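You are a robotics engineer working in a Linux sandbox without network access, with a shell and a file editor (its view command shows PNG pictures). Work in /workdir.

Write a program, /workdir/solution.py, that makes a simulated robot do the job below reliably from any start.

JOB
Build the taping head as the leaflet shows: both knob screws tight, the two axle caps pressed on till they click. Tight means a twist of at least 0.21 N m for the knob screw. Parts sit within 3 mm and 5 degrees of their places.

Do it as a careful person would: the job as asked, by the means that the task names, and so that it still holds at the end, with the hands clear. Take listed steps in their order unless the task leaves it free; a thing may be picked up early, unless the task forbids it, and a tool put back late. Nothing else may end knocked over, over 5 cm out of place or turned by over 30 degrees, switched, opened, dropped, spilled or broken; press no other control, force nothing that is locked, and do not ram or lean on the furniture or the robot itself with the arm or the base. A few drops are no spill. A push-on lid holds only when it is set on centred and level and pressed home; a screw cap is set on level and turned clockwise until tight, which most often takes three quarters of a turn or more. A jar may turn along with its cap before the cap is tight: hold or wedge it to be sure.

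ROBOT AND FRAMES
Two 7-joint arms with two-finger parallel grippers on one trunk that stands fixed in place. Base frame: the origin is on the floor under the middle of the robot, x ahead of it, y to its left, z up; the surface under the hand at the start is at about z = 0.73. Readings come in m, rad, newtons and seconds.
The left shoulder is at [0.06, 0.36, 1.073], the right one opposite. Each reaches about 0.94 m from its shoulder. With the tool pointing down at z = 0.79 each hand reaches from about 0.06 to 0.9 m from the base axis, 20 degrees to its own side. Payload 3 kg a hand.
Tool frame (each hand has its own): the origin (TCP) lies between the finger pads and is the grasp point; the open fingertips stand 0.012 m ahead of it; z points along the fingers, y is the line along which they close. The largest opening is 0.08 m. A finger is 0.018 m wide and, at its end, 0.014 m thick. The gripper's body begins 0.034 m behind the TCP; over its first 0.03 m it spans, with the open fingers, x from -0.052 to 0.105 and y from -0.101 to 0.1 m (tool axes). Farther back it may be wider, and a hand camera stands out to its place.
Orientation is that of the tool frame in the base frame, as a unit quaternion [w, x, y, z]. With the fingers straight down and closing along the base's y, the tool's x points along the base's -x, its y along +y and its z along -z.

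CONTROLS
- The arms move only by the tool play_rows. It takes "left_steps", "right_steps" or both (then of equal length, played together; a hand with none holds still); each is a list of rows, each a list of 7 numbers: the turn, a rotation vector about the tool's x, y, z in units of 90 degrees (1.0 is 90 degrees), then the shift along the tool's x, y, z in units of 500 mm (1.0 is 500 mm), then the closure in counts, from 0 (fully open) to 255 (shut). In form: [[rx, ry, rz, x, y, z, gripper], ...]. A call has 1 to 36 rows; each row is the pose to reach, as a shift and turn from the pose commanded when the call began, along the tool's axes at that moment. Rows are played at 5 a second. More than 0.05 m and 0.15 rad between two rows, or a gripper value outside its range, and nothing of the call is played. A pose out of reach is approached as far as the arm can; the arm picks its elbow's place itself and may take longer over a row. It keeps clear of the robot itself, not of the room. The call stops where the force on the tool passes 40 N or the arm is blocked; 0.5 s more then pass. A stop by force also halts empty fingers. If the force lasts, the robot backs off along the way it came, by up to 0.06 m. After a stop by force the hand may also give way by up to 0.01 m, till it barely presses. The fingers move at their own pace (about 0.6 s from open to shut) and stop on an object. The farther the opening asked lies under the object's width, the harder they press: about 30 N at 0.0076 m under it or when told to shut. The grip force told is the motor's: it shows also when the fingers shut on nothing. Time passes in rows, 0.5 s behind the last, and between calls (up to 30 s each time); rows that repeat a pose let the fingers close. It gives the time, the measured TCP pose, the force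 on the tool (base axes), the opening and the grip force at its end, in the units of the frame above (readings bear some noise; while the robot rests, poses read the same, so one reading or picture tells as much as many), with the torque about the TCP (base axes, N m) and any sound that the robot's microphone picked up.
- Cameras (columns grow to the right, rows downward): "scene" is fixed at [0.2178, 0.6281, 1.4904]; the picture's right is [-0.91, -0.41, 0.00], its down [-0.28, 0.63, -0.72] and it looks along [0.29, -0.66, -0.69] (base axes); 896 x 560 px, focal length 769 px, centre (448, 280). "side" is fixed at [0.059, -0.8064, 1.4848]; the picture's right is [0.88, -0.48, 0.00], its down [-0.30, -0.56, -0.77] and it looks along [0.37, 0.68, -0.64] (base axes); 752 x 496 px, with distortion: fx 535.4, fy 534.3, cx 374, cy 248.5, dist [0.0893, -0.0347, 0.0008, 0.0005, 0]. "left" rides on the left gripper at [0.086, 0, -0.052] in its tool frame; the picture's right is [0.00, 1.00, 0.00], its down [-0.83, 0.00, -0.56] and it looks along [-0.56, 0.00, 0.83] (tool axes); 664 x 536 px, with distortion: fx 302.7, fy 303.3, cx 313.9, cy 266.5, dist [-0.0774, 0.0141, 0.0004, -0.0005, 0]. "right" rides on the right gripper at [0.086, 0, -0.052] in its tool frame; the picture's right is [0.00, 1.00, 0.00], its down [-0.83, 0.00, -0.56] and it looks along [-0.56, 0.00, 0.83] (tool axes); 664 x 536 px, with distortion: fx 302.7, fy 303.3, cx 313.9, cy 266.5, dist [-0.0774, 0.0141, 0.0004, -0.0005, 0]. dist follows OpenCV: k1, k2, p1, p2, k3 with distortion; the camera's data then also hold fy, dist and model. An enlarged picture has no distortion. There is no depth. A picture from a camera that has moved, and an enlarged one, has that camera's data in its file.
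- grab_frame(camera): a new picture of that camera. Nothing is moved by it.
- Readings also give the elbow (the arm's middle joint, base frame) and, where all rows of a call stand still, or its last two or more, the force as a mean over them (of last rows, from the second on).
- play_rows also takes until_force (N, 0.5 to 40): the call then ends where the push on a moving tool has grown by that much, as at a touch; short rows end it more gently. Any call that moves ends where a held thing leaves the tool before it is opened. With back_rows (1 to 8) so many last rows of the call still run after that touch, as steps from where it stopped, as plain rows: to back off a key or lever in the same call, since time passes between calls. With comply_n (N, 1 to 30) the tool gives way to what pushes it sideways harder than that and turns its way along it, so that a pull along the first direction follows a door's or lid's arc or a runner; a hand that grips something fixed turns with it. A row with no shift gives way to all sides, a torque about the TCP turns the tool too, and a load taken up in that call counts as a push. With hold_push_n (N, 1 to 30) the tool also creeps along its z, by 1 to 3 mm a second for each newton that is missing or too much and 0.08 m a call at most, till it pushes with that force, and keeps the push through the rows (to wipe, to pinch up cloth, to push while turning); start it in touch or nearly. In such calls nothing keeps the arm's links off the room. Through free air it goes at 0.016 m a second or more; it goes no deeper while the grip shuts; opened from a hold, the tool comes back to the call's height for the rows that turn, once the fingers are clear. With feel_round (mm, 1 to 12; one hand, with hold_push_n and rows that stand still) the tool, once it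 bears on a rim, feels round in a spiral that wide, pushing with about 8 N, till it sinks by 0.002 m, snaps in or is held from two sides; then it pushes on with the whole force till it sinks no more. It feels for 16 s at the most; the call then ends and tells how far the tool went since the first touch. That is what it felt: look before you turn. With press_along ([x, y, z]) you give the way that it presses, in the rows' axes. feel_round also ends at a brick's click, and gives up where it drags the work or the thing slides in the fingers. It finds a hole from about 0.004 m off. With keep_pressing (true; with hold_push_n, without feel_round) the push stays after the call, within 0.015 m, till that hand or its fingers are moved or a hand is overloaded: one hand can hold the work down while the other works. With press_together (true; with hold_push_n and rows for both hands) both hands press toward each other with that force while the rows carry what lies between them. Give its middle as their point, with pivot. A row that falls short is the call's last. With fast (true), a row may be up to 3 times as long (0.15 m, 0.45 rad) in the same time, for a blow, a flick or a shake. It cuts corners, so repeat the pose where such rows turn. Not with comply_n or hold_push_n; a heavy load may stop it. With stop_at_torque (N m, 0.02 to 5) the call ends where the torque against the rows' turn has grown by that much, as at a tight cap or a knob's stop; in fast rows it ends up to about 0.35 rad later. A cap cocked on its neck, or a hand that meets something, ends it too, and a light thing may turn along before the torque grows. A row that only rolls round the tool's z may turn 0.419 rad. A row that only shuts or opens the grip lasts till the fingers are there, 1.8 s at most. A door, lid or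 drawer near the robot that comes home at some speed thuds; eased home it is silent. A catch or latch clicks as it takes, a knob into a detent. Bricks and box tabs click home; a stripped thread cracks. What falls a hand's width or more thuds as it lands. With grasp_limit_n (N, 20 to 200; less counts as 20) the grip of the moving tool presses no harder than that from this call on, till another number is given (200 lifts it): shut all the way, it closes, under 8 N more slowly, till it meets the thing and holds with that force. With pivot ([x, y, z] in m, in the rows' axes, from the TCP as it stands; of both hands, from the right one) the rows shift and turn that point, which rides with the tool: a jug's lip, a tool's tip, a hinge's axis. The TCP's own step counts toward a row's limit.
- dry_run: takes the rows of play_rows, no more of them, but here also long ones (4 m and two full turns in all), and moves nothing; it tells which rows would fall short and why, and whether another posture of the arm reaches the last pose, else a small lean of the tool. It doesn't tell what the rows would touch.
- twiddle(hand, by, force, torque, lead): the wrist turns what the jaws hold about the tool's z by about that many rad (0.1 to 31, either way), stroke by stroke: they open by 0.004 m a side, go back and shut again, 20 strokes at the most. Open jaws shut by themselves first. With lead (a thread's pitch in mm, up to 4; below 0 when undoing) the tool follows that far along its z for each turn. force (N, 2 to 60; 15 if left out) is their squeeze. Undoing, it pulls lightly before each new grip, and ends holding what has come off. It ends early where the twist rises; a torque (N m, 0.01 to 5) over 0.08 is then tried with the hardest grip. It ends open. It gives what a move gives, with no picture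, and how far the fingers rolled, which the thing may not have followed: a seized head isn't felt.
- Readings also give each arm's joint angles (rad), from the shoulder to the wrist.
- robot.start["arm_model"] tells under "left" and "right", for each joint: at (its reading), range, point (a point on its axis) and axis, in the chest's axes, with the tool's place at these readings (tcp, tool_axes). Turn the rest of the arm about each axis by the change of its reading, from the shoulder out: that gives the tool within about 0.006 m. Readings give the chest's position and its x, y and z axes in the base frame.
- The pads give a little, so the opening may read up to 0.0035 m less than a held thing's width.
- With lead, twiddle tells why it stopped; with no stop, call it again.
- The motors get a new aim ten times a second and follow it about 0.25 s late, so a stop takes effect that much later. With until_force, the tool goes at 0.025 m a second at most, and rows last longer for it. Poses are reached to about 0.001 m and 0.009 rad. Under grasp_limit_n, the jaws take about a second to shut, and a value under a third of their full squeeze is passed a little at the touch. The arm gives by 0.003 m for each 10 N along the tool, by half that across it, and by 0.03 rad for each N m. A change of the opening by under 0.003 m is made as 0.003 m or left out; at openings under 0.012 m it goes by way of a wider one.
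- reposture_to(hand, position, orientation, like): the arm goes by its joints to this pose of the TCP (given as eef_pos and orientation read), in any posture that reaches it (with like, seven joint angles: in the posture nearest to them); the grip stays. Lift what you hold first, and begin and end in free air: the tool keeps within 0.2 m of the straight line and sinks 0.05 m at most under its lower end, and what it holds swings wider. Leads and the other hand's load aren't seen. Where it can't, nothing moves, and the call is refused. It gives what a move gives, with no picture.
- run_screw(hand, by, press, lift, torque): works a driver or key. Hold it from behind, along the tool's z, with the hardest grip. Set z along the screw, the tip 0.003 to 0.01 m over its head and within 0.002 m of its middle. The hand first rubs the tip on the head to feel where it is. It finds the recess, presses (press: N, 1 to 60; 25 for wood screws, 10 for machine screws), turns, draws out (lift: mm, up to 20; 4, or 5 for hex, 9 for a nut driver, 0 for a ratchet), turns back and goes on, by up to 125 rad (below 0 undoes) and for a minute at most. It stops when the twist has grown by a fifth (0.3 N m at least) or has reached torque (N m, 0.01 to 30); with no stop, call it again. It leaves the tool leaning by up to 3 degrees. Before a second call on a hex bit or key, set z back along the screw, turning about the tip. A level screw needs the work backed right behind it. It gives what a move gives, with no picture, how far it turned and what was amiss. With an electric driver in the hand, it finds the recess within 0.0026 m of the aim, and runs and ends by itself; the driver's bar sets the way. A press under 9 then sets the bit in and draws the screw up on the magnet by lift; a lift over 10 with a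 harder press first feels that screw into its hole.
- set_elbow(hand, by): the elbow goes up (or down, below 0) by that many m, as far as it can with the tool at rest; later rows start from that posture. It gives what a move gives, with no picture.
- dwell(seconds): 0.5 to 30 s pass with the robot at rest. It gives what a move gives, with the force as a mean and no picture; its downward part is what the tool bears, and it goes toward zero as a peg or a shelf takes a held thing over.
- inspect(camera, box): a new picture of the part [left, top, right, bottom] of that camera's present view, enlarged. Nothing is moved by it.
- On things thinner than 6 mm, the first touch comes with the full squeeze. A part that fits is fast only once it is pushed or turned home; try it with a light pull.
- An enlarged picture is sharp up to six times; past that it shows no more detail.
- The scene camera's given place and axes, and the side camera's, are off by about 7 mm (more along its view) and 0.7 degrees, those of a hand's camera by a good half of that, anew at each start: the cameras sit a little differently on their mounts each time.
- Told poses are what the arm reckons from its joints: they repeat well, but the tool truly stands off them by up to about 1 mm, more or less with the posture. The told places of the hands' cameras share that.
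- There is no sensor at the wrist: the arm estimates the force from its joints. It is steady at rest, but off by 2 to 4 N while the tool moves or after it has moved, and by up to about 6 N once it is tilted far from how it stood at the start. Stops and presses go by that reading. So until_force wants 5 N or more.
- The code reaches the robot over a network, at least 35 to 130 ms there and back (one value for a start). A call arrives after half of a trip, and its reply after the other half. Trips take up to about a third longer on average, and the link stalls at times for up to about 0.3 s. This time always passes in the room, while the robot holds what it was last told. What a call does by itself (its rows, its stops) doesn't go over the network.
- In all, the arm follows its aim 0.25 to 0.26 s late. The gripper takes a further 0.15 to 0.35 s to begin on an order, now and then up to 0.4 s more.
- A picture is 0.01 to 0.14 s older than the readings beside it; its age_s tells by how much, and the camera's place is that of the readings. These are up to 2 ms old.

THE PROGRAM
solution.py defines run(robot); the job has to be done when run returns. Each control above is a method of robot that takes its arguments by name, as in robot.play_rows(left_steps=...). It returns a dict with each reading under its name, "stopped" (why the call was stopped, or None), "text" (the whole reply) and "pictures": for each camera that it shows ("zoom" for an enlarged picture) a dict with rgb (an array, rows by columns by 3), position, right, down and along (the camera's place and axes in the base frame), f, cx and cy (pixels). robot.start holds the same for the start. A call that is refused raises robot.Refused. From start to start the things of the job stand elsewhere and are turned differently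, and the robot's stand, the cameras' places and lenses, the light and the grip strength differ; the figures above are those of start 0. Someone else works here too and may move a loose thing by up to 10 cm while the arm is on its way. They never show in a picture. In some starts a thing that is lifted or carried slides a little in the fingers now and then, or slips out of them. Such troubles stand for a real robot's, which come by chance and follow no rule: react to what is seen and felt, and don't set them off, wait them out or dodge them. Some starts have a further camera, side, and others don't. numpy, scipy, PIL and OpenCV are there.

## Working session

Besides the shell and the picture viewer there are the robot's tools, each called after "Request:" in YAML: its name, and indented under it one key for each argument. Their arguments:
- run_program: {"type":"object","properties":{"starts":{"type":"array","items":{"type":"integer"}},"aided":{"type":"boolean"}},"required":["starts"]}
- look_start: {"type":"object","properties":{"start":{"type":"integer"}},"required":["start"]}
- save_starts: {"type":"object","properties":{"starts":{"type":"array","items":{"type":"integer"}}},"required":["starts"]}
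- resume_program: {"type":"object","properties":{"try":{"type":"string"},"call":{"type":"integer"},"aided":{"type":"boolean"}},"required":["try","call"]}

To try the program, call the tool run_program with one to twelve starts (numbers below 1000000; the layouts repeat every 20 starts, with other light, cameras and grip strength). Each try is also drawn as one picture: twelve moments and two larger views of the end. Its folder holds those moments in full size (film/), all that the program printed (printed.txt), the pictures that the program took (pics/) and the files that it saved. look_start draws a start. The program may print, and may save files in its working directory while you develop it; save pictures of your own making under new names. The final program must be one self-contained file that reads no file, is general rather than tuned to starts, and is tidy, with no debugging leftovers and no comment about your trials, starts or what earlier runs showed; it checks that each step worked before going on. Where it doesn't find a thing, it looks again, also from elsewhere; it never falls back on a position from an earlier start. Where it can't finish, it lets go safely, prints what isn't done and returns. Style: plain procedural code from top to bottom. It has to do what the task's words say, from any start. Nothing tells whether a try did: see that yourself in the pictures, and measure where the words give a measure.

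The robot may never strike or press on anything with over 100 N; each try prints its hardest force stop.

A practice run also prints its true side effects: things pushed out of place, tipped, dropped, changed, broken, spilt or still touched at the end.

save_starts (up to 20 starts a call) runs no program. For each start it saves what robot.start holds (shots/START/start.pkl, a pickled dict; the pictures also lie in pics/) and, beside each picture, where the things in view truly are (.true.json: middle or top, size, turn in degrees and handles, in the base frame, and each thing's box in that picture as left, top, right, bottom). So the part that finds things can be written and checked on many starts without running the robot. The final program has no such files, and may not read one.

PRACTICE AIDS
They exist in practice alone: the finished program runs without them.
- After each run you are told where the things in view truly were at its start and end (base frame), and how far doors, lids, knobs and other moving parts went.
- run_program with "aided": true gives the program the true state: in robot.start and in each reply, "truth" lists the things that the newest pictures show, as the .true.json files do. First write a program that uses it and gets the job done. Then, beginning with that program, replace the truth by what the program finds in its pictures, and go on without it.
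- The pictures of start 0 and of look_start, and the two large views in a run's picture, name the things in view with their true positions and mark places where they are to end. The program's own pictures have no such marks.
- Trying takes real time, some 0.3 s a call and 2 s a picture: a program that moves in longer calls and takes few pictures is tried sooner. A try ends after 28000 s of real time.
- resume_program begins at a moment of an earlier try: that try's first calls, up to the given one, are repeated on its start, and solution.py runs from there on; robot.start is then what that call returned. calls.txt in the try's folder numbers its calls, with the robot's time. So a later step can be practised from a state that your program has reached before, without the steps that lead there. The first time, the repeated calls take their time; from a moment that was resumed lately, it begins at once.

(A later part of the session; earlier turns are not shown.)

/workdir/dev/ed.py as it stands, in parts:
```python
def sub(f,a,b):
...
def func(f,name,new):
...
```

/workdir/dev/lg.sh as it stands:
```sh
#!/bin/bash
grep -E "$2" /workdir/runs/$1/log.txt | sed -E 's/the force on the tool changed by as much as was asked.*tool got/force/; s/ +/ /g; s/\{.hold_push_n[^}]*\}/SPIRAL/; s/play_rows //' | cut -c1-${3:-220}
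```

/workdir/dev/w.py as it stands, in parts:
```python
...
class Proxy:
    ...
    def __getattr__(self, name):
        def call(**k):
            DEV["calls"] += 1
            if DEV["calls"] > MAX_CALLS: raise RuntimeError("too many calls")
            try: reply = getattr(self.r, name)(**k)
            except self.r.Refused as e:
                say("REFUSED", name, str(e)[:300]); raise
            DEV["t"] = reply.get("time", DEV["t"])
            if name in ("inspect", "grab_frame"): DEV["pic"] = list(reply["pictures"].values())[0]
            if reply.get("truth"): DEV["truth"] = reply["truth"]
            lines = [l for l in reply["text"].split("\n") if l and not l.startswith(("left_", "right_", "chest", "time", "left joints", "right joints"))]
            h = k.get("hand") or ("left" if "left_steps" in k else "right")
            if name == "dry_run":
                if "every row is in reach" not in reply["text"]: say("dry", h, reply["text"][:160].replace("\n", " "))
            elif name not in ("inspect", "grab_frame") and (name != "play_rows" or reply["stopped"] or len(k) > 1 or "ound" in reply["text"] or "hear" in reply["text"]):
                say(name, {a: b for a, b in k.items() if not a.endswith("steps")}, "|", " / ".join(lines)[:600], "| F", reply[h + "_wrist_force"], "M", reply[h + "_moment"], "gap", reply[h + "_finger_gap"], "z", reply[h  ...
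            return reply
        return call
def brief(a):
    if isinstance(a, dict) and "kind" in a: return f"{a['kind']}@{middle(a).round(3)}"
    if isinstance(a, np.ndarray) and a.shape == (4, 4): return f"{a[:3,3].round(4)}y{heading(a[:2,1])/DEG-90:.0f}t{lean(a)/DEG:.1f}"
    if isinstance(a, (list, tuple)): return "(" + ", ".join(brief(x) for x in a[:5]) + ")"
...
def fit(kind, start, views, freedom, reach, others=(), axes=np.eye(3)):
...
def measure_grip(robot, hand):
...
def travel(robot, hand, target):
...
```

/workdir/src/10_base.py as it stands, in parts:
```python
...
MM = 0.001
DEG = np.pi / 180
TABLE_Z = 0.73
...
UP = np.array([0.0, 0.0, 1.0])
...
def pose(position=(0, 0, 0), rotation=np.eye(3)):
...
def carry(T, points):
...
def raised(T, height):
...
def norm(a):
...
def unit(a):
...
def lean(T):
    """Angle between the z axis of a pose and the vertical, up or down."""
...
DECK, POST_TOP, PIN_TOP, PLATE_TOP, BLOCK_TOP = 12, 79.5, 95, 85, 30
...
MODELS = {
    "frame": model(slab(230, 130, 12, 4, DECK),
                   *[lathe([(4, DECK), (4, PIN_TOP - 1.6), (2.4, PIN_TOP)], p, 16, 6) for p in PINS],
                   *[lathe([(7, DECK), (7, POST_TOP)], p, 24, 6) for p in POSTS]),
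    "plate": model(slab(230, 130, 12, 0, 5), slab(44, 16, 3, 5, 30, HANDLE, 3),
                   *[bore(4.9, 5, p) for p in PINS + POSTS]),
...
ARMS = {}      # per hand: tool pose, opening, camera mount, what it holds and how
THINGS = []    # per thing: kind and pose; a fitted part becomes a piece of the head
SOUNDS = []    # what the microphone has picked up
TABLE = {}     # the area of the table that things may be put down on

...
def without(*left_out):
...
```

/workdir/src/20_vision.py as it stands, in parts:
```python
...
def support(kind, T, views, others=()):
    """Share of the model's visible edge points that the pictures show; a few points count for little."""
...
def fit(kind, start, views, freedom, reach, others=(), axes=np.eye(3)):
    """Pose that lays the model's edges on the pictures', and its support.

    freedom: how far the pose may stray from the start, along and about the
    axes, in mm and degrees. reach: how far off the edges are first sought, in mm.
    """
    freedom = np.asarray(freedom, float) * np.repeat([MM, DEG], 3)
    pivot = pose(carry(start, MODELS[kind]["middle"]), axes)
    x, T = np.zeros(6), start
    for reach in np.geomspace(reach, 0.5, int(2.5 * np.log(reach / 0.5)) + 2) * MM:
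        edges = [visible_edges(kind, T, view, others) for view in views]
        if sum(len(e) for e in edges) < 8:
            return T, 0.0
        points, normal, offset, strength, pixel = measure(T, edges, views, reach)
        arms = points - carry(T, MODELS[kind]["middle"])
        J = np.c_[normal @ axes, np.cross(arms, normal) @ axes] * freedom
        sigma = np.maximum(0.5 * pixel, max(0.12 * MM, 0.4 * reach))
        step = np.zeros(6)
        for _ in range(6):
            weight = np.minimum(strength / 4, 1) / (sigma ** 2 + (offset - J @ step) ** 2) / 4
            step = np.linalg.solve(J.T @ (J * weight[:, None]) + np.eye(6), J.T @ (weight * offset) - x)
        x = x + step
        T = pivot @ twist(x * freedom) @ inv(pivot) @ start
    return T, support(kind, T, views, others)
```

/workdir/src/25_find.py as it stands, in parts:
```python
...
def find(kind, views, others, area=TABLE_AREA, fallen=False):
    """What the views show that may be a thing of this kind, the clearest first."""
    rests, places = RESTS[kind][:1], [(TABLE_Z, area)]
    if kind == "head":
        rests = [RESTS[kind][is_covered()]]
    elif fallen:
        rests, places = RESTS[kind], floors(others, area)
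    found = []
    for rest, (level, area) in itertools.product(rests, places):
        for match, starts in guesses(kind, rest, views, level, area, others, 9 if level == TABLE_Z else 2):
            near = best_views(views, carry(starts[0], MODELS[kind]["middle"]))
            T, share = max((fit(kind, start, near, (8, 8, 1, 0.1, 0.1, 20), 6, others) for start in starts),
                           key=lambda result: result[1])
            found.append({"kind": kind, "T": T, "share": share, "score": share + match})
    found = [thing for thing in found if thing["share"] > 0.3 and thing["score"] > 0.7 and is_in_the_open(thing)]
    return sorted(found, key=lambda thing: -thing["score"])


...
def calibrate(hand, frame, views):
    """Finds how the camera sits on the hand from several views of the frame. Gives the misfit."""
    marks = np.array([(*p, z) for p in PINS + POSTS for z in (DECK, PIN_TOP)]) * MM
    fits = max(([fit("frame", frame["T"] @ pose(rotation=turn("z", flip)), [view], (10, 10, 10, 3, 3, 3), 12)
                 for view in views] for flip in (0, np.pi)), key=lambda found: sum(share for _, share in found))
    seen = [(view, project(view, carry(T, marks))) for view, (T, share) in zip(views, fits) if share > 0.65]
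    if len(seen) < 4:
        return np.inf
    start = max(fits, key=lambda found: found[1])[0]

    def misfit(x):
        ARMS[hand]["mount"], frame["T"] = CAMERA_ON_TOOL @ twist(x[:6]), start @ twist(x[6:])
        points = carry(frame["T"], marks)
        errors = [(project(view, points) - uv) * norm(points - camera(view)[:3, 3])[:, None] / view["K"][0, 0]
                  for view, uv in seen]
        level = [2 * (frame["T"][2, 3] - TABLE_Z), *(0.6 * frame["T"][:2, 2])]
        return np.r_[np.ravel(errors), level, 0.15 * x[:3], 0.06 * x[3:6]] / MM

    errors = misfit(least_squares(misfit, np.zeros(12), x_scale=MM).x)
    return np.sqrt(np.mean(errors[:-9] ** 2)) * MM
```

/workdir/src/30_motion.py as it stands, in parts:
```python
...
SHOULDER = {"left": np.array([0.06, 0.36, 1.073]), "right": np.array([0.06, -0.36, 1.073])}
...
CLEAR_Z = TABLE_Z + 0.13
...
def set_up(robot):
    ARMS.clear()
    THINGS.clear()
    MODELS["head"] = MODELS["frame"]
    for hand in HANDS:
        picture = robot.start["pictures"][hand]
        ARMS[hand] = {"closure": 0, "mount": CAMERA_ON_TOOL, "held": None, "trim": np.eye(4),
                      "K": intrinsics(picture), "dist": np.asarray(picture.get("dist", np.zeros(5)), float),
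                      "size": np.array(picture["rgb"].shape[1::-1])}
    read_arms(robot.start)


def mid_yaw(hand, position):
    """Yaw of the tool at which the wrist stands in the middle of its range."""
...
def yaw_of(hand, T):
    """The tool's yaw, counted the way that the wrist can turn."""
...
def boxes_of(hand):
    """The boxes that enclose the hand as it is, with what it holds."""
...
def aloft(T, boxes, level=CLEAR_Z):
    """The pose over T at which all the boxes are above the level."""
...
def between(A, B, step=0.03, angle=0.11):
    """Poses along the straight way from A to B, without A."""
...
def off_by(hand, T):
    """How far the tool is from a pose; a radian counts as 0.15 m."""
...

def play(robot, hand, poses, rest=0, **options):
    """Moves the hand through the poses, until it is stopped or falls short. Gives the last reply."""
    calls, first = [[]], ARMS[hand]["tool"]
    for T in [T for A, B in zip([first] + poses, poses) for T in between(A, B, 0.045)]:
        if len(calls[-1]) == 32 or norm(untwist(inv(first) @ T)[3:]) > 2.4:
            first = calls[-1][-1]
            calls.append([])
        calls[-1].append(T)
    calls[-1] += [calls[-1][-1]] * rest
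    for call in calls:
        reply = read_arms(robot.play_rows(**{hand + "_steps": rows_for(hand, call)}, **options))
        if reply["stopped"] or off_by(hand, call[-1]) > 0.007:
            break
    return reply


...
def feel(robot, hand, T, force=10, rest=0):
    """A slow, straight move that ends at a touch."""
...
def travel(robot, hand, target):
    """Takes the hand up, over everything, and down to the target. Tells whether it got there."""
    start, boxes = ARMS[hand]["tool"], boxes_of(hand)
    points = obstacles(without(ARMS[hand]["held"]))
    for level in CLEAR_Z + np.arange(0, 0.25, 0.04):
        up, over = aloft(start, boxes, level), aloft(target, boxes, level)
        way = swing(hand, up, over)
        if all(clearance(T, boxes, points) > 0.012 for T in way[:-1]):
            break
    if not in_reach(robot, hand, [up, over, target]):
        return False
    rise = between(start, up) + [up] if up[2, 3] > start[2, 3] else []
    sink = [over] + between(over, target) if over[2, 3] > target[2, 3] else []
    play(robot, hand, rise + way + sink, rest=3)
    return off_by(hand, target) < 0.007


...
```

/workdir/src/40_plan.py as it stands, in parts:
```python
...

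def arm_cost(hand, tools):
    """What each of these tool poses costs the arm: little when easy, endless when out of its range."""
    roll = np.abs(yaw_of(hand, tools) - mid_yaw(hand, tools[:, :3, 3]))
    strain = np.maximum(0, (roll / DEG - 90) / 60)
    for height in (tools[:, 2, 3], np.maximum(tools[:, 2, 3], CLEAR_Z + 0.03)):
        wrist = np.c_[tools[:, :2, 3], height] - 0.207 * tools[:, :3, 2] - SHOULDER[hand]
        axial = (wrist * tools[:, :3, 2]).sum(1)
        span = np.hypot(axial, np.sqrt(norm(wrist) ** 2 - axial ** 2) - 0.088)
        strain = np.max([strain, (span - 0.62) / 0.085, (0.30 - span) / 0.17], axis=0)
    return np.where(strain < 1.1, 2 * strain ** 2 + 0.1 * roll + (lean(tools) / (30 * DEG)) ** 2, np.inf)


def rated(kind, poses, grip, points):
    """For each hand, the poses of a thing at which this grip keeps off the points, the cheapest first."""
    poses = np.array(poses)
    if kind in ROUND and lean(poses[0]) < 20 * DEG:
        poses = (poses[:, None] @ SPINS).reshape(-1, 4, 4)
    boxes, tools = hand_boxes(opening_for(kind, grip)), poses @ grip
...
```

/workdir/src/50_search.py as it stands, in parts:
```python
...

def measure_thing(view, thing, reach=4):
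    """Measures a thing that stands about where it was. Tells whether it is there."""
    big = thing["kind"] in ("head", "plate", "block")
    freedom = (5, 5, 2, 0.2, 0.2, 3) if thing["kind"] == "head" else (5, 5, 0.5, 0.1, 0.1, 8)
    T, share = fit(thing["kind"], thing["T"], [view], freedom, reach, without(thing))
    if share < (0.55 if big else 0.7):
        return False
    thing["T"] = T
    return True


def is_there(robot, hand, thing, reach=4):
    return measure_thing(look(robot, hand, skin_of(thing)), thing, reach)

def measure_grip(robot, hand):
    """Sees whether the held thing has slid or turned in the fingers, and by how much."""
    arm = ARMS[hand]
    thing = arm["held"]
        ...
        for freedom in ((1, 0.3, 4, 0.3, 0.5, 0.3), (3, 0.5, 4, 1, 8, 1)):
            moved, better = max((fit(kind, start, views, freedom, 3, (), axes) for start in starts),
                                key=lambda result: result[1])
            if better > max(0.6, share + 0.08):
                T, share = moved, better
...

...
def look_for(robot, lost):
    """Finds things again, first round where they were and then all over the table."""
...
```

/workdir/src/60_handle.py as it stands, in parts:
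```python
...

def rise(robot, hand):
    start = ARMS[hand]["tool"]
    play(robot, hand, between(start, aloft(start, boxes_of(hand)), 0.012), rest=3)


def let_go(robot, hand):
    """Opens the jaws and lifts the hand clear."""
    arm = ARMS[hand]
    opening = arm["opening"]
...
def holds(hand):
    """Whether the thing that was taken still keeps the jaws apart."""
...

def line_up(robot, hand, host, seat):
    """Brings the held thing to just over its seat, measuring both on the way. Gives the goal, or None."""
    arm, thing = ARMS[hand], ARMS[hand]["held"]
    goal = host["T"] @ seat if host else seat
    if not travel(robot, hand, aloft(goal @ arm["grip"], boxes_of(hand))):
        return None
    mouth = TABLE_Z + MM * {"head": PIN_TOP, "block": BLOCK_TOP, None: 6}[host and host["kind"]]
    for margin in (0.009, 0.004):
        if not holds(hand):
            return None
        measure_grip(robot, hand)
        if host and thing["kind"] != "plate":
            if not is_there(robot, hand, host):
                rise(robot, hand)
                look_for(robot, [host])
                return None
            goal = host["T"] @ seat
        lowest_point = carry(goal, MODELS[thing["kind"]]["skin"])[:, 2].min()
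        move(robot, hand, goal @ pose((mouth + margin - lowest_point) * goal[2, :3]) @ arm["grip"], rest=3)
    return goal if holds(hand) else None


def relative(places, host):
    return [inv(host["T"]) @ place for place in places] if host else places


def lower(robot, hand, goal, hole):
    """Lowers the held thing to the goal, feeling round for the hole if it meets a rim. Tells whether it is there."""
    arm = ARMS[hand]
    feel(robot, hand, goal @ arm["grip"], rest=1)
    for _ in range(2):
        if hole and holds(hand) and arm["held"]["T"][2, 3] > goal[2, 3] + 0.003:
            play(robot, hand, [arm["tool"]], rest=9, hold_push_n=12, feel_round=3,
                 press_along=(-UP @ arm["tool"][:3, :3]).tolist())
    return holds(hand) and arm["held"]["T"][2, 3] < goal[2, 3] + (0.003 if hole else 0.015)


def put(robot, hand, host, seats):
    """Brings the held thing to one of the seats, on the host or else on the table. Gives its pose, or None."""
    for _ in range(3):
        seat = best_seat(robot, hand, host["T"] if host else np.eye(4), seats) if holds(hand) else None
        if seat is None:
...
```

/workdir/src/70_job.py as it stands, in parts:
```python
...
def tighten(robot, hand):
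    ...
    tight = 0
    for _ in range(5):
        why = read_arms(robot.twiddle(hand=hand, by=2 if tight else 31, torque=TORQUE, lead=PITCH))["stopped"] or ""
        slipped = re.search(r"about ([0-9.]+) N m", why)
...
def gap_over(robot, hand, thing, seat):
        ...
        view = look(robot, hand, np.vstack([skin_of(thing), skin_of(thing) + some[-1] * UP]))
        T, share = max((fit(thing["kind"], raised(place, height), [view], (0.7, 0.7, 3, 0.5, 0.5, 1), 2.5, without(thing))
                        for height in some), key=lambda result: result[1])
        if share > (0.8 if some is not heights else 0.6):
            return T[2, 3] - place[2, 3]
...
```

View /workdir/dev/v.png

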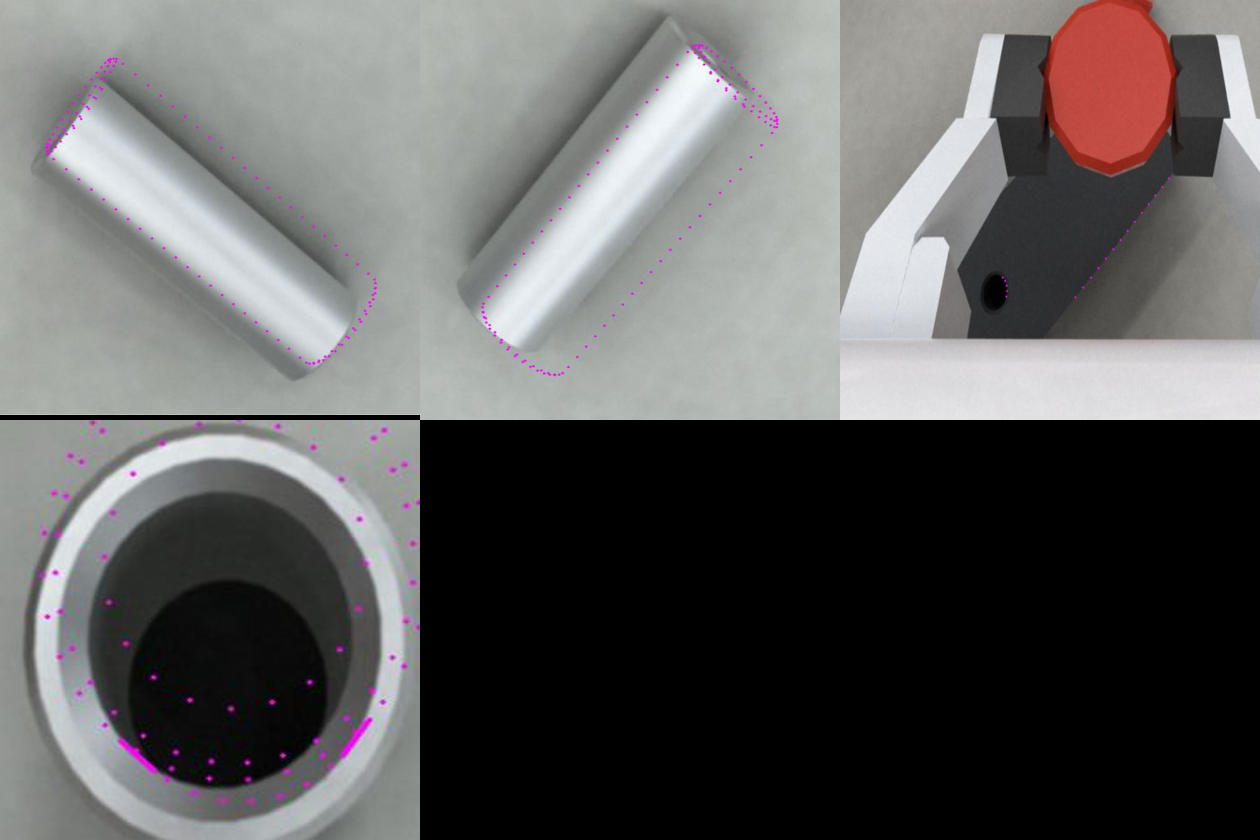

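```bash
cd /workdir && sed -n '/===== step 10/,/===== step 11/p' runs/018_start50/log.txt | sed -E 's/the force on the tool changed by as much as was asked.*tool got/force/; s/ +/ /g' | cut -c1-330 | grep -v "fit gone" | head -90
```

```text
[337 444s] ===== step 10 plate
[341 452s] < next_move = (plate@[ 0.346 -0.419 0.744], right, [ 0.344 -0.4195 0.7502]y90t0.1, ([ 0.4238 -0.1464 0.8117]y-85t0.1), head@[ 0.424 -0.146 0.78 ]) cpu0.0
[344 456s] fit measure_thing head share 0.77 n1498 d[-0.7 0.1 -0.8] r[-0.2 -0.1 -0.5]
[346 458s] fit measure_thing head share 0.79 n1433 d[0.1 0.3 0. ] r[-0. -0. -0.]
[346 458s] > take right plate@[ 0.346 -0.419 0.744] [ 0. -0.002 0.021]y-180t0.0
[351 463s] fit measure_thing plate share 0.95 n429 d[ 0.4 -0.2 0. ] r[-0. -0. -0.1]
[353 465s] fit measure_thing plate share 0.94 n312 d[-0.1 -0.6 0.3] r[-0.1 -0. 0. ]
[355 467s] play_rows {'until_force': 10} | right hand out of reach, approached as far as the arm can: row 1 (row 1: the arm would meet the robot's body; short by 0.003 m and 0.0 rad) | F [-0.4, -0.4, -0.1] M [-0.13, 0.02, -0.01] gap 0.0278 z 0.8077
[355 467s] < grasp = False cpu0.0
[357 468s] > look_for (plate@[ 0.346 -0.42 0.744])
[358 468s] dry right right hand would fall short: row 1 (row 1: joint 4 at its end (1 is at the shoulder); short by 0.062 m and 0.0 rad; another posture of the arm reaches the last 
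[358 468s] travel FAILED right [ 0.3829 -0.428 0.98 ]y-67t5.0 at [ 0.3435 -0.4199 0.8075]y90t0.2
[359 468s] dry right right hand would fall short: row 1 (row 1: joint 4 at its end (1 is at the shoulder); short by 0.062 m and 0.0 rad; another posture of the arm reaches the last 
[359 468s] travel FAILED right [ 0.3829 -0.428 0.98 ]y33t5.0 at [ 0.3435 -0.4199 0.8075]y90t0.2
[360 468s] dry right right hand would fall short: row 1 (row 1: joint 4 at its end (1 is at the shoulder); short by 0.062 m and 0.0 rad; another posture of the arm reaches the last 
[360 468s] travel FAILED right [ 0.3829 -0.428 0.98 ]y-227t5.0 at [ 0.3435 -0.4199 0.8075]y90t0.2
[361 468s] dry right right hand would fall short: row 1 (row 1: joint 4 at its end (1 is at the shoulder); short by 0.062 m and 0.0 rad; another posture of the arm reaches the last 
[361 468s] travel FAILED right [ 0.34 -0.66 1.04]y0t0.0 at [ 0.3435 -0.4199 0.8075]y90t0.2
[363 474s] reposture_to {'hand': 'right', 'position': [0.34, -0.66, 1.04], 'orientation': [0, 0, 1, 0]} | | F [-0.9, -2.2, 0.1] M [0.23, 0.01, -0.16] gap 0.0278 z 1.0398
[389 502s] find plate ['[ 0.346 -0.419 0.744] 0.79/1.49 t0']
[389 502s] truly [([0.347, -0.42, 0.746], 0)]
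[392 508s] fit measure_thing plate share 0.97 n438 d[ 0.5 0. -0.2] r[ 0. -0. -0.1]
[392 508s] < confirmed = (plate@[ 0.347 -0.419 0.744]) cpu0.1
[392 508s] < look_for = None cpu3.3
[392 508s] < take = False cpu3.5
[394 508s] < next_move = (plate@[ 0.347 -0.419 0.744], right, [ 0.3445 -0.4195 0.7502]y90t0.1, ([ 0.4232 -0.1459 0.811 ]y-85t0.1), head@[ 0.423 -0.146 0.78 ]) cpu0.0
[397 512s] fit measure_thing head share 0.78 n1374 d[ 0.1 -0.4 -0.2] r[ 0. -0. 0.]
[399 513s] fit measure_thing head share 0.79 n1344 d[-0.2 0.3 0.1] r[0. 0. 0.]
[399 513s] > take right plate@[ 0.347 -0.419 0.744] [ 0. -0.002 0.021]y-180t0.0
[404 518s] fit measure_thing plate share 0.94 n429 d[-0.2 -0.2 0.1] r[-0. 0. 0.]
[406 520s] fit measure_thing plate share 0.94 n312 d[ 0.1 -0.2 0.2] r[-0.1 -0. 0. ]
[408 522s] play_rows {'until_force': 10} | right hand out of reach, approached as far as the arm can: row 2 (row 2: the arm would meet the robot's body; short by 0.006 m and 0.0 rad) | F [-1.2, 0.4, -0.8] M [-0.05, -0.11, 0.05] gap 0.0278 z 0.8079
[408 522s] < grasp = False cpu0.0
[410 525s] > look_for (plate@[ 0.346 -0.42 0.744])
[420 542s] find plate ['[ 0.346 -0.419 0.744] 0.95/1.63 t0']
[420 542s] truly [([0.347, -0.42, 0.746], 0)]
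[423 548s] fit measure_thing plate share 0.97 n438 d[ 0.1 0.2 -0.3] r[ 0. -0. 0.]
[423 548s] < confirmed = (plate@[ 0.346 -0.419 0.744]) cpu0.1
[423 548s] < look_for = None cpu1.8
[423 548s] < take = False cpu1.9
[424 548s] dry right right hand would fall short: row 4 (row 4: joint 4 at its end (1 is at the shoulder); short by 0.074 m and 0.0 rad; another posture of the arm reaches the last 
[426 548s] < next_move = (plate@[ 0.346 -0.419 0.744], right, [ 0.3444 -0.4203 0.7504]y90t10.1, ([ 0.4231 -0.146 0.8108]y-85t0.0), head@[ 0.423 -0.146 0.78 ]) cpu0.0
[429 552s] fit measure_thing head share 0.79 n1399 d[ 0.3 -0.2 0.3] r[-0. 0. -0.1]
[431 554s] fit measure_thing head share 0.82 n1242 d[-0.1 -0.1 -0. ] r[-0. 0. 0.]
[431 554s] > take right plate@[ 0.346 -0.419 0.744] [ 0.001 -0.002 0.0214]y-180t10.0
[436 558s] fit measure_thing plate share 0.92 n368 d[-0.3 -0.4 0.2] r[-0. 0. -0.]
[438 561s] fit measure_thing plate share 0.90 n286 d[ 0.4 -0.3 0.3] r[-0.1 -0. 0. ]
[440 564s] play_rows {'until_force': 10} | | F [-0.5, -0.3, -0.1] M [-0.08, 0.06, -0.07] gap 0.0278 z 0.7511
[441 566s] < grasp = True cpu0.0
[442 568s] play_rows {} | stopped in row 10 (right hand): the held thing left the tool; the commanded pose is now the measured one | F [-0.3, -0.6, -1.5] M [0.03, 0.15, -0.12] gap 0.0 z 0.8558
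[444 571s] > look_for (plate@[ 0.346 -0.42 0.849])
[454 588s] find plate ['[ 0.35 -0.419 0.744] 0.95/1.63 t0']
[454 588s] truly [([0.351, -0.42, 0.746], 0)]
[457 595s] fit measure_thing plate share 0.97 n442 d[ 0.1 0.1 -0.1] r[ 0. -0. -0.]
[457 595s] < confirmed = (plate@[ 0.35 -0.419 0.744]) cpu0.1
[457 595s] < look_for = None cpu1.9
[457 595s] < take = False cpu2.1
[459 595s] < next_move = (plate@[ 0.35 -0.419 0.744], right, [ 0.3484 -0.4194 0.7502]y89t0.1, ([ 0.4234 -0.1462 0.8111]y-85t0.1), head@[ 0.423 -0.146 0.78 ]) cpu0.0
[462 598s] fit measure_thing head share 0.77 n1371 d[-0. 0.3 -0.1] r[ 0. -0. 0.]
[464 600s] fit measure_thing head share 0.78 n1346 d[-0. -0.2 -0.1] r[-0. -0. -0.]
[464 600s] > take right plate@[ 0.35 -0.419 0.744] [ 0. -0.002 0.021]y-180t0.0
[469 604s] fit measure_thing plate share 0.94 n429 d[-0.1 -0.4 -0. ] r[-0. 0. -0.]
[471 607s] fit measure_thing plate share 0.93 n295 d[-0.2 -0.3 0.3] r[-0. 0. 0.]
[473 611s] play_rows {'until_force': 10} | | F [-0.4, 0.5, 0.2] M [0.01, 0.1, -0.07] gap 0.0281 z 0.7509
[474 612s] < grasp = True cpu0.0
[475 617s] < take = True cpu0.2
[475 617s] > put right head@[ 0.423 -0.146 0.78 ] ([ 0. -0. 0.0808]y0t0.0)
[479 621s] fit grip plate share 0.87 n230 d[-0.1 -0.4 -0.4] r[-0. 0.4 -0. ] TRUE d[-0.2 -0.1 -0.1] tilt 1 vs 0.7
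[481 623s] fit grip plate share 0.87 n230 d[-0. -0.2 -0.2] r[0. 0.1 0. ] TRUE d[ 0.3 0.6 -0.4] tilt 0 vs 0.2
[482 624s] < line_up = [ 0.4233 -0.1462 0.8109]y-85t0.1 cpu0.3
[482 624s] residual [-0.1 -0.6 17.9]
[483 626s] play_rows {'until_force': 10} | | F [1.4, -0.8, -2.7] M [0.04, 0.01, -0.29] gap 0.0159 z 0.8317
[483 626s] lowered True [ 0.1 0.2 -0. ]
[483 626s] < put = [ 0.4233 -0.1462 0.8109]y-85t0.1 cpu0.3
[486 629s] fit measure_thing head share 0.89 n196 d[0.4 0.3 0.3] r[ 0. -0.1 0. ]
[487 629s] fit seated plate share 0.93 n262 d[-0.5 0.1 -0.1] r[ 0. -0.1 0. ]
[487 629s] < gap_over = -8.969834559446888e-05 cpu0.3
[487 629s] < finish = True cpu0.3
[487 629s] ===== step 11 screw
```

```bash
cd /workdir && cp solution.py dev/solution_018.py && cat > solution.py <<'EOF'
import numpy as np
def show(tag, r):
    print(tag, '|', r['text'].split('\n')[0][:260] if 'right_eef_pos' not in r else '', r.get('stopped'))
    if 'right_eef_pos' in r:
        print('   ', [l[:200] for l in r['text'].split('\n') if 'reach' in l], np.round(r['right_eef_pos'],4), r['right_joint angles'], r['right_elbow'])
def run(robot):
    s = robot.start
    print(s['right_eef_pos'], s['right_joint angles'], s['right_elbow'])
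    g = 166
    down = lambda d, n: [[0,0,0,0,0,d*(i+1)/n/0.5,g] for i in range(n)]
    print(robot.dry_run(right_steps=down(0.057,19))['text'])
    print(robot.dry_run(right_steps=down(0.057,1))['text'])
    print(robot.dry_run(right_steps=down(-0.057,2))['text'])
    show('feel', robot.play_rows(right_steps=down(0.03,10), until_force=10))
    show('plain', robot.play_rows(right_steps=down(0.009,3)))
    show('plain big', robot.play_rows(right_steps=down(0.015,1)))
    print(robot.dry_run(right_steps=[[0,0,0,0,0.05/0.5,-0.05/0.5,g]])['text'])
    print(robot.dry_run(right_steps=[[0,0,0,0,-0.05/0.5,-0.05/0.5,g]])['text'])
    show('elbow', robot.set_elbow(hand='right', by=-0.03))
    show('feel', robot.play_rows(right_steps=down(0.009,3), until_force=10))
    show('up', robot.play_rows(right_steps=down(-0.08,8)))
    show('elbow', robot.set_elbow(hand='right', by=0.06))
    show('up', robot.play_rows(right_steps=down(-0.04,4)))
    for j in s['arm_model']['right']['joints'] if 'arm_model' in s and 'joints' in s['arm_model']['right'] else []: print(j['range'])
EOF
grep -E "^35[2-6] " runs/018_start50/calls.txt
```

```text
352 465.0 s play_rows
353 465.1 s inspect
354 465.9 s play_rows
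355 466.7 s play_rows
356 467.4 s play_rows
```

Request:
resume_program:
  try: "018_start50"
  call: 354

```text
start 50: the program ran to its end; ended at 474 s after 13 calls; force stops 0; side effects: none; picture: runs/019_start50/film.png
truly, at the start (base frame, m): head frame middle [0.423, -0.146, 0.778], turned -85.0 degrees; spacer sleeve middle [0.378, 0.161, 0.764], turned 172.0 degrees; spacer sleeve middle [0.514, 0.077, 0.764], turned 46.0 degrees; guide roller middle [0.44, 0.031, 0.763], turned 13.0 degrees; guide roller middle [0.577, -0.003, 0.763], turned 96.0 degrees; guide roller middle [0.316, 0.173, 0.763], turned 40.0 degrees; wiper roller middle [0.372, 0.027, 0.763], turned -32.0 degrees; press roller middle [0.47, 0.158, 0.758], turned 115.0 degrees; flanged bush middle [0.279, -0.158, 0.739], turned -159.0 degrees; flanged bush middle [0.312, 0.014, 0.739], turned -56.0 degrees; tape chute middle [0.496, 0.239, 0.763], turned -143.0 degrees; cover plate middle [0.347, -0.42, 0.746], turned -90.0 degrees; knob screw middle [0.551, -0.212, 0.74], turned -158.0 degrees; knob screw middle [0.488, -0.336, 0.74], turned 124.0 degrees; axle cap middle [0.615, -0.441, 0.738], turned -12.0 degrees; axle cap middle [0.603, -0.38, 0.738], turned -36.0 degrees
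truly, at the end (base frame, m): head frame middle [0.423, -0.146, 0.778], turned -85.0 degrees; spacer sleeve middle [0.48, -0.239, 0.777], turned 155.0 degrees; spacer sleeve middle [0.367, -0.053, 0.777], turned 26.0 degrees; guide roller middle [0.466, -0.131, 0.776], turned 30.0 degrees; guide roller middle [0.457, -0.055, 0.776], turned 55.0 degrees; guide roller middle [0.412, -0.091, 0.776], turned -1.0 degrees; wiper roller middle [0.394, -0.241, 0.776], turned -48.0 degrees; press roller middle [0.437, -0.189, 0.777], turned 84.0 degrees; flanged bush middle [0.438, -0.189, 0.752], turned -130.0 degrees; flanged bush middle [0.437, -0.189, 0.801], turned 9.0 degrees; tape chute middle [0.378, -0.148, 0.776], turned -85.0 degrees; cover plate middle [0.347, -0.42, 0.746], turned -90.0 degrees; knob screw middle [0.551, -0.212, 0.74], turned -158.0 degrees; knob screw middle [0.488, -0.336, 0.74], turned 124.0 degrees; axle cap middle [0.615, -0.441, 0.738], turned -12.0 degrees; axle cap middle [0.603, -0.38, 0.738], turned -36.0 degrees
 15, 16, 17, 18, 19 (row 1: the arm would meet the robot's body; short by 0.003 m and 0.0 rad; another posture of the arm reaches the last pose)
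right hand would fall short: row 1 (row 1: joint 4 at its end (1 is at the shoulder); short by 0.057 m and 0.0 rad; another posture of the arm reaches the last pose)
right hand would fall short: row 1 (row 1: joint 4 at its end (1 is at the shoulder); short by 0.026 m and 0.0 rad; another posture of the arm reaches the last pose)
feel |  None
    ["right hand out of reach, approached as far as the arm can: row 1 (row 1: the arm would meet the robot's body; short by 0.003 m and 0.0 rad)"] [ 0.3447 -0.4199  0.8076] [1.47, -0.035, -1.77, 3.032, -0.288, 0.115, -1.583] [0.1379, -0.3949, 1.3881]
plain |  None
    ["right hand out of reach, approached as far as the arm can: row 1 (row 1: the arm would meet the robot's body; short by 0.003 m and 0.0 rad)"] [ 0.3447 -0.4199  0.8076] [1.47, -0.035, -1.77, 3.032, -0.288, 0.115, -1.583] [0.1379, -0.3961, 1.388]
plain big |  None
    ['right hand out of reach, approached as far as the arm can: row 1 (row 1: joint 4 at its end (1 is at the shoulder); short by 0.015 m and 0.0 rad)'] [ 0.3447 -0.4199  0.8076] [1.47, -0.035, -1.77, 3.032, -0.288, 0.115, -1.583] [0.1379, -0.3961, 1.388]
right hand would fall short: row 1 (row 1: the arm would meet the robot's body; short by 0.071 m and 0.0 rad; another posture of the arm reaches the last pose)
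every row is in reach
elbow |  None
    ['right hand out of reach, approached as far as the arm can: row 1'] [ 0.3447 -0.4199  0.8076] [1.47, -0.035, -1.77, 3.032, -0.288, 0.115, -1.583] [0.1379, -0.3961, 1.388]
feel |  None
    ["right hand out of reach, approached as far as the arm can: row 1 (row 1: the arm would meet the robot's body; short by 0.003 m and 0.0 rad)"] [ 0.3447 -0.4199  0.8076] [1.47, -0.035, -1.77, 3.032, -0.288, 0.115, -1.583] [0.1379, -0.3961, 1.388]
up |  None
    ['right hand out of reach, approached as far as the arm can: row 1 (row 1: joint 4 at its end (1 is at the shoulder); short by 0.009 m and 0.0 rad)'] [ 0.3445 -0.4198  0.8082] [1.389, -0.031, -1.695, 3.035, -0.311, 0.105, -1.566] [0.137, -0.3949, 1.389]
elbow |  None
    ['right hand out of reach, approached as far as the arm can: row 1'] [ 0.3446 -0.4198  0.8083] [1.391, -0.031, -1.696, 3.035, -0.309, 0.105, -1.567] [0.137, -0.3949, 1.389]
up |  None
    [] [ 0.3446 -0.4199  0.8489] [0.569, -0.321, -1.016, 3.018, -0.761, 0.401, -1.272] [0.0483, -0.451, 1.387]
```

```bash
cd /workdir/dev && cat ed.py && cat > e1.py <<'EOF'
from ed import *
sub('10_base.py', '''TABLE = {}     # the area''', '''MISSES = []    # hands and tool poses at which the arm has fallen short
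TABLE = {}     # the area''')
sub('30_motion.py', '''    ARMS.clear()
    THINGS.clear()
''', '''    for state in (ARMS, THINGS, SOUNDS, MISSES):
        state.clear()
''')
sub('30_motion.py', '''            break
    return reply


def move(''', '''            break
    if fell_short(reply) and off_by(hand, poses[-1]) > 0.003:
        MISSES.append((hand, poses[-1]))
    return reply


def move(''')
sub('30_motion.py', '''def play(robot''', '''def fell_short(reply):
    return "out of reach" in reply["text"]


def play(robot''')
sub('30_motion.py', '''[up, over, target]):
        return False''', '''[up, over, target]):
        MISSES.append((hand, target))
        return False''')
func('40_plan.py', 'arm_cost', '''def arm_cost(hand, tools):
    """What each of these tool poses costs the arm: little when easy, endless when out of its range."""
    roll = np.abs(yaw_of(hand, tools) - mid_yaw(hand, tools[:, :3, 3]))
    strain = np.maximum(0, (roll / DEG - 90) / 60)
    for height in (tools[:, 2, 3], np.maximum(tools[:, 2, 3], CLEAR_Z + 0.03)):
        wrist = np.c_[tools[:, :2, 3], height] - 0.207 * tools[:, :3, 2] - SHOULDER[hand]
        axial = (wrist * tools[:, :3, 2]).sum(1)
        span = np.hypot(axial, np.sqrt(norm(wrist) ** 2 - axial ** 2) - 0.088)
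        folded = np.interp(span, (0.11, 0.2, 0.24, 0.3), (1.11, 1.0, 0.35, 0))
        strain = np.max([strain, folded, (span - 0.62) / 0.085], axis=0)
    cost = 2 * strain ** 2 + 0.1 * roll + (lean(tools) / (30 * DEG)) ** 2
    for T in (T for whose, T in MISSES if whose == hand):
        apart = [norm(tools[:, :2, 3] - T[:2, 3]) / 0.03, norm(tools[:, :3, 2] - T[:3, 2]) / 0.2,
                 norm(tools[:, :3, 1] - T[:3, 1]) / 0.7]
        cost += 3 * np.exp(-np.square(apart).sum(0))
    return np.where(strain < 1.1, cost, np.inf)
''')
func('60_handle.py', 'rise', '''def rise(robot, hand):
    """Lifts the hand straight up; an arm too folded or too stretched for that takes it up at a slant."""
    start = ARMS[hand]["tool"]
    top = aloft(start, boxes_of(hand))
    if fell_short(play(robot, hand, between(start, top, 0.012), rest=3)) and off_by(hand, top) > 0.01:
        out = (start[:3, 3] - SHOULDER[hand]) * [1, 1, 0]
        move(robot, hand, pose(0.05 * np.sign(0.5 - norm(out)) * unit(out)) @ top, rest=3)
''')
func('60_handle.py', 'lower', '''def lower(robot, hand, goal, hole):
    """Lowers the held thing to the goal, feeling round for the hole if it meets a rim. Tells whether it is there."""
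    arm, thing = ARMS[hand], ARMS[hand]["held"]
    feel(robot, hand, goal @ arm["grip"], rest=1)
    for attempt in range(3):
        short = thing["T"][2, 3] - goal[2, 3]
        if not hole or not holds(hand) or short < 0.003:
            break
        if attempt == 0:
            feel(robot, hand, raised(arm["tool"], -short), 12, rest=1)
        else:
            play(robot, hand, [arm["tool"]], rest=9, hold_push_n=12, feel_round=3,
                 press_along=(-UP @ arm["tool"][:3, :3]).tolist())
    return holds(hand) and thing["T"][2, 3] < goal[2, 3] + (0.003 if hole else 0.015)
''')
func('60_handle.py', 'line_up', '''def line_up(robot, hand, host, seat):
    """Brings the held thing to just over its seat, measuring both on the way. Gives the goal, or None.

    A host that does not show from here is looked at with the other hand, which then does for the next try.
    """
    arm, thing = ARMS[hand], ARMS[hand]["held"]
    goal = host["T"] @ seat if host else seat
    if not travel(robot, hand, aloft(goal @ arm["grip"], boxes_of(hand))):
        return None
    mouth = TABLE_Z + MM * {"head": PIN_TOP, "block": BLOCK_TOP, None: 6}[host and host["kind"]]
    just_seen = host and host.pop("sure", False)
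    for margin in (0.009, 0.004):
        if not holds(hand):
            return None
        measure_grip(robot, hand)
        if host and thing["kind"] != "plate":
            if not is_there(robot, hand, host) and not just_seen:
                rise(robot, hand)
                look_for(robot, [host])
                return None
            goal = host["T"] @ seat
        lowest_point = carry(goal, MODELS[thing["kind"]]["skin"])[:, 2].min()
        over = goal @ pose((mouth + margin - lowest_point) * goal[2, :3]) @ arm["grip"]
        move(robot, hand, over, rest=3)
    return goal if holds(hand) and off_by(hand, over) < 0.004 else None
''')
func('50_search.py', 'measure_thing', '''def measure_thing(view, thing, reach=4):
    """Measures a thing that stands about where it was. Tells whether it is there."""
    kind, others = thing["kind"], without(thing)
    needed = 0.55 if kind in ("head", "plate", "block") else 0.7
    freedom = (5, 5, 2, 0.2, 0.2, 3) if kind == "head" else (5, 5, 0.5, 0.1, 0.1, 8)
    T, share = fit(kind, thing["T"], [view], freedom, reach, others)
    if share < needed + 0.15:
        starts = [pose([x, y, 0]) @ thing["T"] for x, y in itertools.product((0, -0.005, 0.005), repeat=2)]
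        T, share = clearest([(T, share)] + [fit(kind, start, [view], freedom, 3, others) for start in starts])
    if share >= needed:
        thing["T"] = T
    return share >= needed
''')
sub('20_vision.py', '''    return T, support(kind, T, views, others)
''', '''    return T, support(kind, T, views, others)


def clearest(fits):
    return max(fits, key=lambda result: result[1])
''')
sub('25_find.py', '''            T, share = max((fit(kind, start, near, (8, 8, 1, 0.1, 0.1, 20), 6, others) for start in starts),
                           key=lambda result: result[1])
''', '''            T, share = clearest(fit(kind, start, near, (8, 8, 1, 0.1, 0.1, 20), 6, others) for start in starts)
''')
sub('25_find.py', '''    start = max(fits, key=lambda found: found[1])[0]
''', '''    start = clearest(fits)[0]
''')
sub('50_search.py', '''            moved, better = max((fit(kind, start, views, freedom, 3, (), axes) for start in starts),
                                key=lambda result: result[1])
''', '''            moved, better = clearest(fit(kind, start, views, freedom, 3, (), axes) for start in starts)
''')
sub('70_job.py', '''        T, share = max((fit(thing["kind"], raised(place, height), [view], (0.7, 0.7, 3, 0.5, 0.5, 1), 2.5, without(thing))
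                        for height in some), key=lambda result: result[1])
''', '''        T, share = clearest(fit(thing["kind"], raised(place, height), [view], (0.7, 0.7, 3, 0.5, 0.5, 1), 2.5,
                                without(thing)) for height in some)
''')
sub('70_job.py', '''    for _ in range(5):
        why''', '''    for _ in range(8):
        why''')
EOF
python e1.py && cat w.py
```

```text
def sub(f,a,b):
    p='/workdir/src/'+f if f[0].isdigit() else '/workdir/dev/'+f; s=open(p).read(); assert s.count(a)==1,(f,a[:60],s.count(a)); open(p,'w').write(s.replace(a,b))
def func(f,name,new):
    p='/workdir/src/'+f; s=open(p).read(); i=s.index(f'def {name}('); j=s.find('\n\n\n',i)
    j=len(s)-1 if j<0 else j
    open(p,'w').write(s[:i]+new.strip('\n')+s[j:] if new else s[:i-3]+s[j:])

# ---- development wrapper
import pickle, time, sys, functools, traceback, os
np.set_printoptions(precision=4, suppress=True, linewidth=200)
DEV = {"calls": 0, "t": 0, "depth": 0, "pics": 0, "truth": []}
RESUME = None
STOP_AFTER = None
MAX_CALLS = 900
KINDS = {'head frame':'head','spacer sleeve':'sleeve','guide roller':'guide','wiper roller':'wiper','press roller':'press','flanged bush':'bush','tape chute':'chute','cover plate':'plate','knob screw':'screw','axle cap':'cap'}
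_print = print
_log = open("log.txt", "w")
def say(*a):
    _print(f"[{DEV['calls']} {DEV['t']:.0f}s]" + " " * DEV["depth"], *a, file=_log, flush=True)
class Proxy:
    def __init__(self, robot):
        self.r, self.start, self.Refused = robot, robot.start, robot.Refused
    def __getattr__(self, name):
        def call(**k):
            DEV["calls"] += 1
            if DEV["calls"] > MAX_CALLS: raise RuntimeError("too many calls")
            try: reply = getattr(self.r, name)(**k)
            except self.r.Refused as e:
                say("REFUSED", name, str(e)[:300]); raise
            DEV["t"] = reply.get("time", DEV["t"])
            if name in ("inspect", "grab_frame"): DEV["pic"] = list(reply["pictures"].values())[0]
            if reply.get("truth"): DEV["truth"] = reply["truth"]
            lines = [l for l in reply["text"].split("\n") if l and not l.startswith(("left_", "right_", "chest", "time", "left joints", "right joints"))]
            h = k.get("hand") or ("left" if "left_steps" in k else "right")
            if name == "dry_run":
                if "every row is in reach" not in reply["text"]: say("dry", h, reply["text"][:160].replace("\n", " "))
            elif name not in ("inspect", "grab_frame") and (name != "play_rows" or reply["stopped"] or len(k) > 1 or "ound" in reply["text"] or "hear" in reply["text"]):
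                say(name, {a: b for a, b in k.items() if not a.endswith("steps")}, "|", " / ".join(lines)[:600], "| F", reply[h + "_wrist_force"], "M", reply[h + "_moment"], "gap", reply[h + "_finger_gap"], "z", reply[h + "_eef_pos"][2])
            return reply
        return call
def brief(a):
    if isinstance(a, dict) and "kind" in a: return f"{a['kind']}@{middle(a).round(3)}"
    if isinstance(a, np.ndarray) and a.shape == (4, 4): return f"{a[:3,3].round(4)}y{heading(a[:2,1])/DEG-90:.0f}t{lean(a)/DEG:.1f}"
    if isinstance(a, (list, tuple)): return "(" + ", ".join(brief(x) for x in a[:5]) + ")"
    if isinstance(a, dict): return "{}"
    if isinstance(a, Proxy): return ""
    return str(a)
def traced(name, enter=True):
    f = globals()[name]
    def g(*a, **k):
        if enter: say(">", name, *[brief(x) for x in a])
        DEV["depth"] += 1; t0 = time.process_time()
        try: r = f(*a, **k)
        finally: DEV["depth"] -= 1
        say("<", name, "=", brief(r), f"cpu{time.process_time()-t0:.1f}")
        return r
    globals()[name] = g
_fit = fit
def overlay(view, kind, T, others, name):
    im = np.clip(view["image"][:, :, ::-1], 0, 255).astype(np.uint8).copy()
    e = visible_edges(kind, T, view, others)
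    for u, v in project(view, carry(T, e[:, :3])): cv2.circle(im, (int(u * 16), int(v * 16)), 14, (255, 0, 255), -1, cv2.LINE_AA, 4)
    cv2.imwrite(name, im, [cv2.IMWRITE_JPEG_QUALITY, 80])
    return len(e)
def fit(kind, start, views, freedom, reach, others=(), axes=np.eye(3)):
    T, share = _fit(kind, start, views, freedom, reach, others, axes)
    who = sys._getframe(1).f_code.co_name
    if who not in ("<genexpr>", "<listcomp>", "measure_grip", "calibrate", "find", "find_easel") and (who != "gone" or share < 0.55) or who == "<genexpr>" and sys._getframe(2).f_code.co_name == "gap_over" and start[2, 3] < sys._getframe(2).f_locals["place"][2, 3] + 1e-4:
        m = MODELS[kind]["middle"]
        d = (carry(T, m) - carry(start, m)) @ axes / MM
        r = Rotation.from_matrix(axes.T @ T[:3, :3] @ start[:3, :3].T @ axes).as_rotvec() / DEG
        n = overlay(views[0], kind, T, others, f"o{DEV['calls']:04d}_{kind.replace(' ', '')}.jpg")
        say(f"fit {who.replace('<genexpr>', 'seated')} {kind} share {share:.2f} n{n} d{d.round(1)} r{r.round(1)}")
    return T, share
for _n in ("take", "put", "look_for", "set_aside", "leave", "take_stock", "tighten", "click_on"): traced(_n)
for _n in ("next_move", "calibrate", "gap_over", "finish", "line_up", "grasp", "confirmed"): traced(_n, False)
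DROPS = {}
_measure_grip = measure_grip
def measure_grip(robot, hand):
    arm = ARMS[hand]; thing = arm["held"]; before = thing["T"]; m = MODELS[thing["kind"]]["middle"]
    _measure_grip(robot, hand)
    axes = arm["tool"][:3, :3]
    d = (carry(thing["T"], m) - carry(before, m)) @ axes / MM
    r = Rotation.from_matrix(axes.T @ thing["T"][:3, :3] @ before[:3, :3].T @ axes).as_rotvec() / DEG
    near = [t for t in DEV["truth"] if norm(np.array(t["centre"]) - middle(thing)) < 0.03 and KINDS[t["name"]] in thing["kind"]]
    tr = f"TRUE d{((np.array(near[0]['centre']) - middle(thing)) @ axes / MM).round(1)} tilt {near[0]['tilt']} vs {tilt_of(thing['T']):.1f}" if near else ""
    share = support(thing["kind"], thing["T"], [DEV["view"]])
    n = overlay(DEV["view"], thing["kind"], thing["T"], (), f"o{DEV['calls']:04d}_{thing['kind'].replace(' ', '')}.jpg")
    say(f"fit grip {thing['kind']} share {share:.2f} n{n} d{d.round(1)} r{r.round(1)}", tr)
_look = look
def look(*a, **k):
    DEV["view"] = _look(*a, **k); return DEV["view"]
_take = take
def take(robot, hand, thing, grip):
    r = _take(robot, hand, thing, grip)
    drop = DROPS.pop(DEV.get("step"), None) if r else None
    if drop:
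        arm = ARMS[hand]; tilt, height = drop
        T = arm["tool"] @ pose(rotation=turn("y", tilt * DEG))
        move(robot, hand, aloft(T, boxes_of(hand)))
        T = raised(T, TABLE_Z + height - lowest(T, boxes_of(hand)))
        feel(robot, hand, T)
        say("FORCED DROP", thing["kind"]); set_jaws(robot, hand, arm["opening"] + 0.02); let_go(robot, hand); look_for(robot, [thing]); return False
    return r
OFFSETS = {}
_line_up = line_up
def line_up(robot, hand, host, seat):
    goal = _line_up(robot, hand, host, seat)
    if goal is not None: say("residual", ((ARMS[hand]["held"]["T"][:3, 3] - goal[:3, 3]) / MM).round(1))
    o = OFFSETS.pop(DEV.get("step"), None) if goal is not None and host is head() else None
    if o:
        S = pose([o[0] * MM, o[1] * MM, 0]); move(robot, hand, S @ ARMS[hand]["tool"], rest=3); goal = S @ goal; say("OFFSET", o)
    return goal
_lower = lower
def lower(robot, hand, goal, hole):
    r = _lower(robot, hand, goal, hole); say("lowered", r, ((ARMS[hand]["held"]["T"][:3, 3] - goal[:3, 3]) / MM).round(1)); return r
_travel = travel
def travel(robot, hand, target):
    r = _travel(robot, hand, target)
    if not r: say("travel FAILED", hand, brief(target), "at", brief(ARMS[hand]["tool"]))
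    return r
_find = find
def find(kind, *a, **k):
    r = _find(kind, *a, **k)
    if DEV.get("step") is not None:
        pickle.dump((kind, [{q: v[q] for q in v if q != "hsv"} for v in a[0][:3]], a[1:], ARMS, MODELS["head"], DEV["truth"]), open(f"find{DEV['calls']}.pkl", "wb"))
    say("find", kind, [f"{middle(t).round(3)} {t['share']:.2f}/{t['score']:.2f} t{tilt_of(t['T']):.0f}" for t in r[:5]])
    if DEV.get("step") is not None: say("   truly", [(t["centre"], t["tilt"]) for t in DEV["truth"] if KINDS[t["name"]] in kind])
    return r
_fit_part = fit_part
def fit_part(robot, kind, place, drop):
    i = STEPS.index((kind, place, drop))
    if RESUME and i < RESUME[1]: return
    if STOP_AFTER is not None and i > STOP_AFTER: return
    pickle.dump((ARMS, THINGS, TABLE, MODELS["head"], DEV["calls"]), open(f"state{i}.pkl", "wb"))
    say(f"===== step {i} {kind}"); DEV["step"] = i
    try: _fit_part(robot, kind, place, drop)
    except Trouble:
        pickle.dump((ARMS, THINGS, TABLE, MODELS["head"], DEV["calls"]), open("state99.pkl", "wb")); raise
_run, _set_up, _take_stock = run, set_up, take_stock
def set_up(robot):
    if not RESUME: return _set_up(robot)
    a, t, tb, MODELS["head"], DEV["calls"] = pickle.load(open(f"/workdir/runs/{RESUME[0]}/state{RESUME[1]}.pkl", "rb"))
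    ARMS.update(a); THINGS[:] = t; TABLE.update(tb)
_fetch_early = fetch_early
def fetch_early(robot):
    if not RESUME: _fetch_early(robot)
def take_stock(robot):
    if not RESUME: _take_stock(robot)
def run(robot):
    try: _run(Proxy(robot))
    except Exception:
        say(traceback.format_exc()); _print(traceback.format_exc()[-700:])
    say("end")
```

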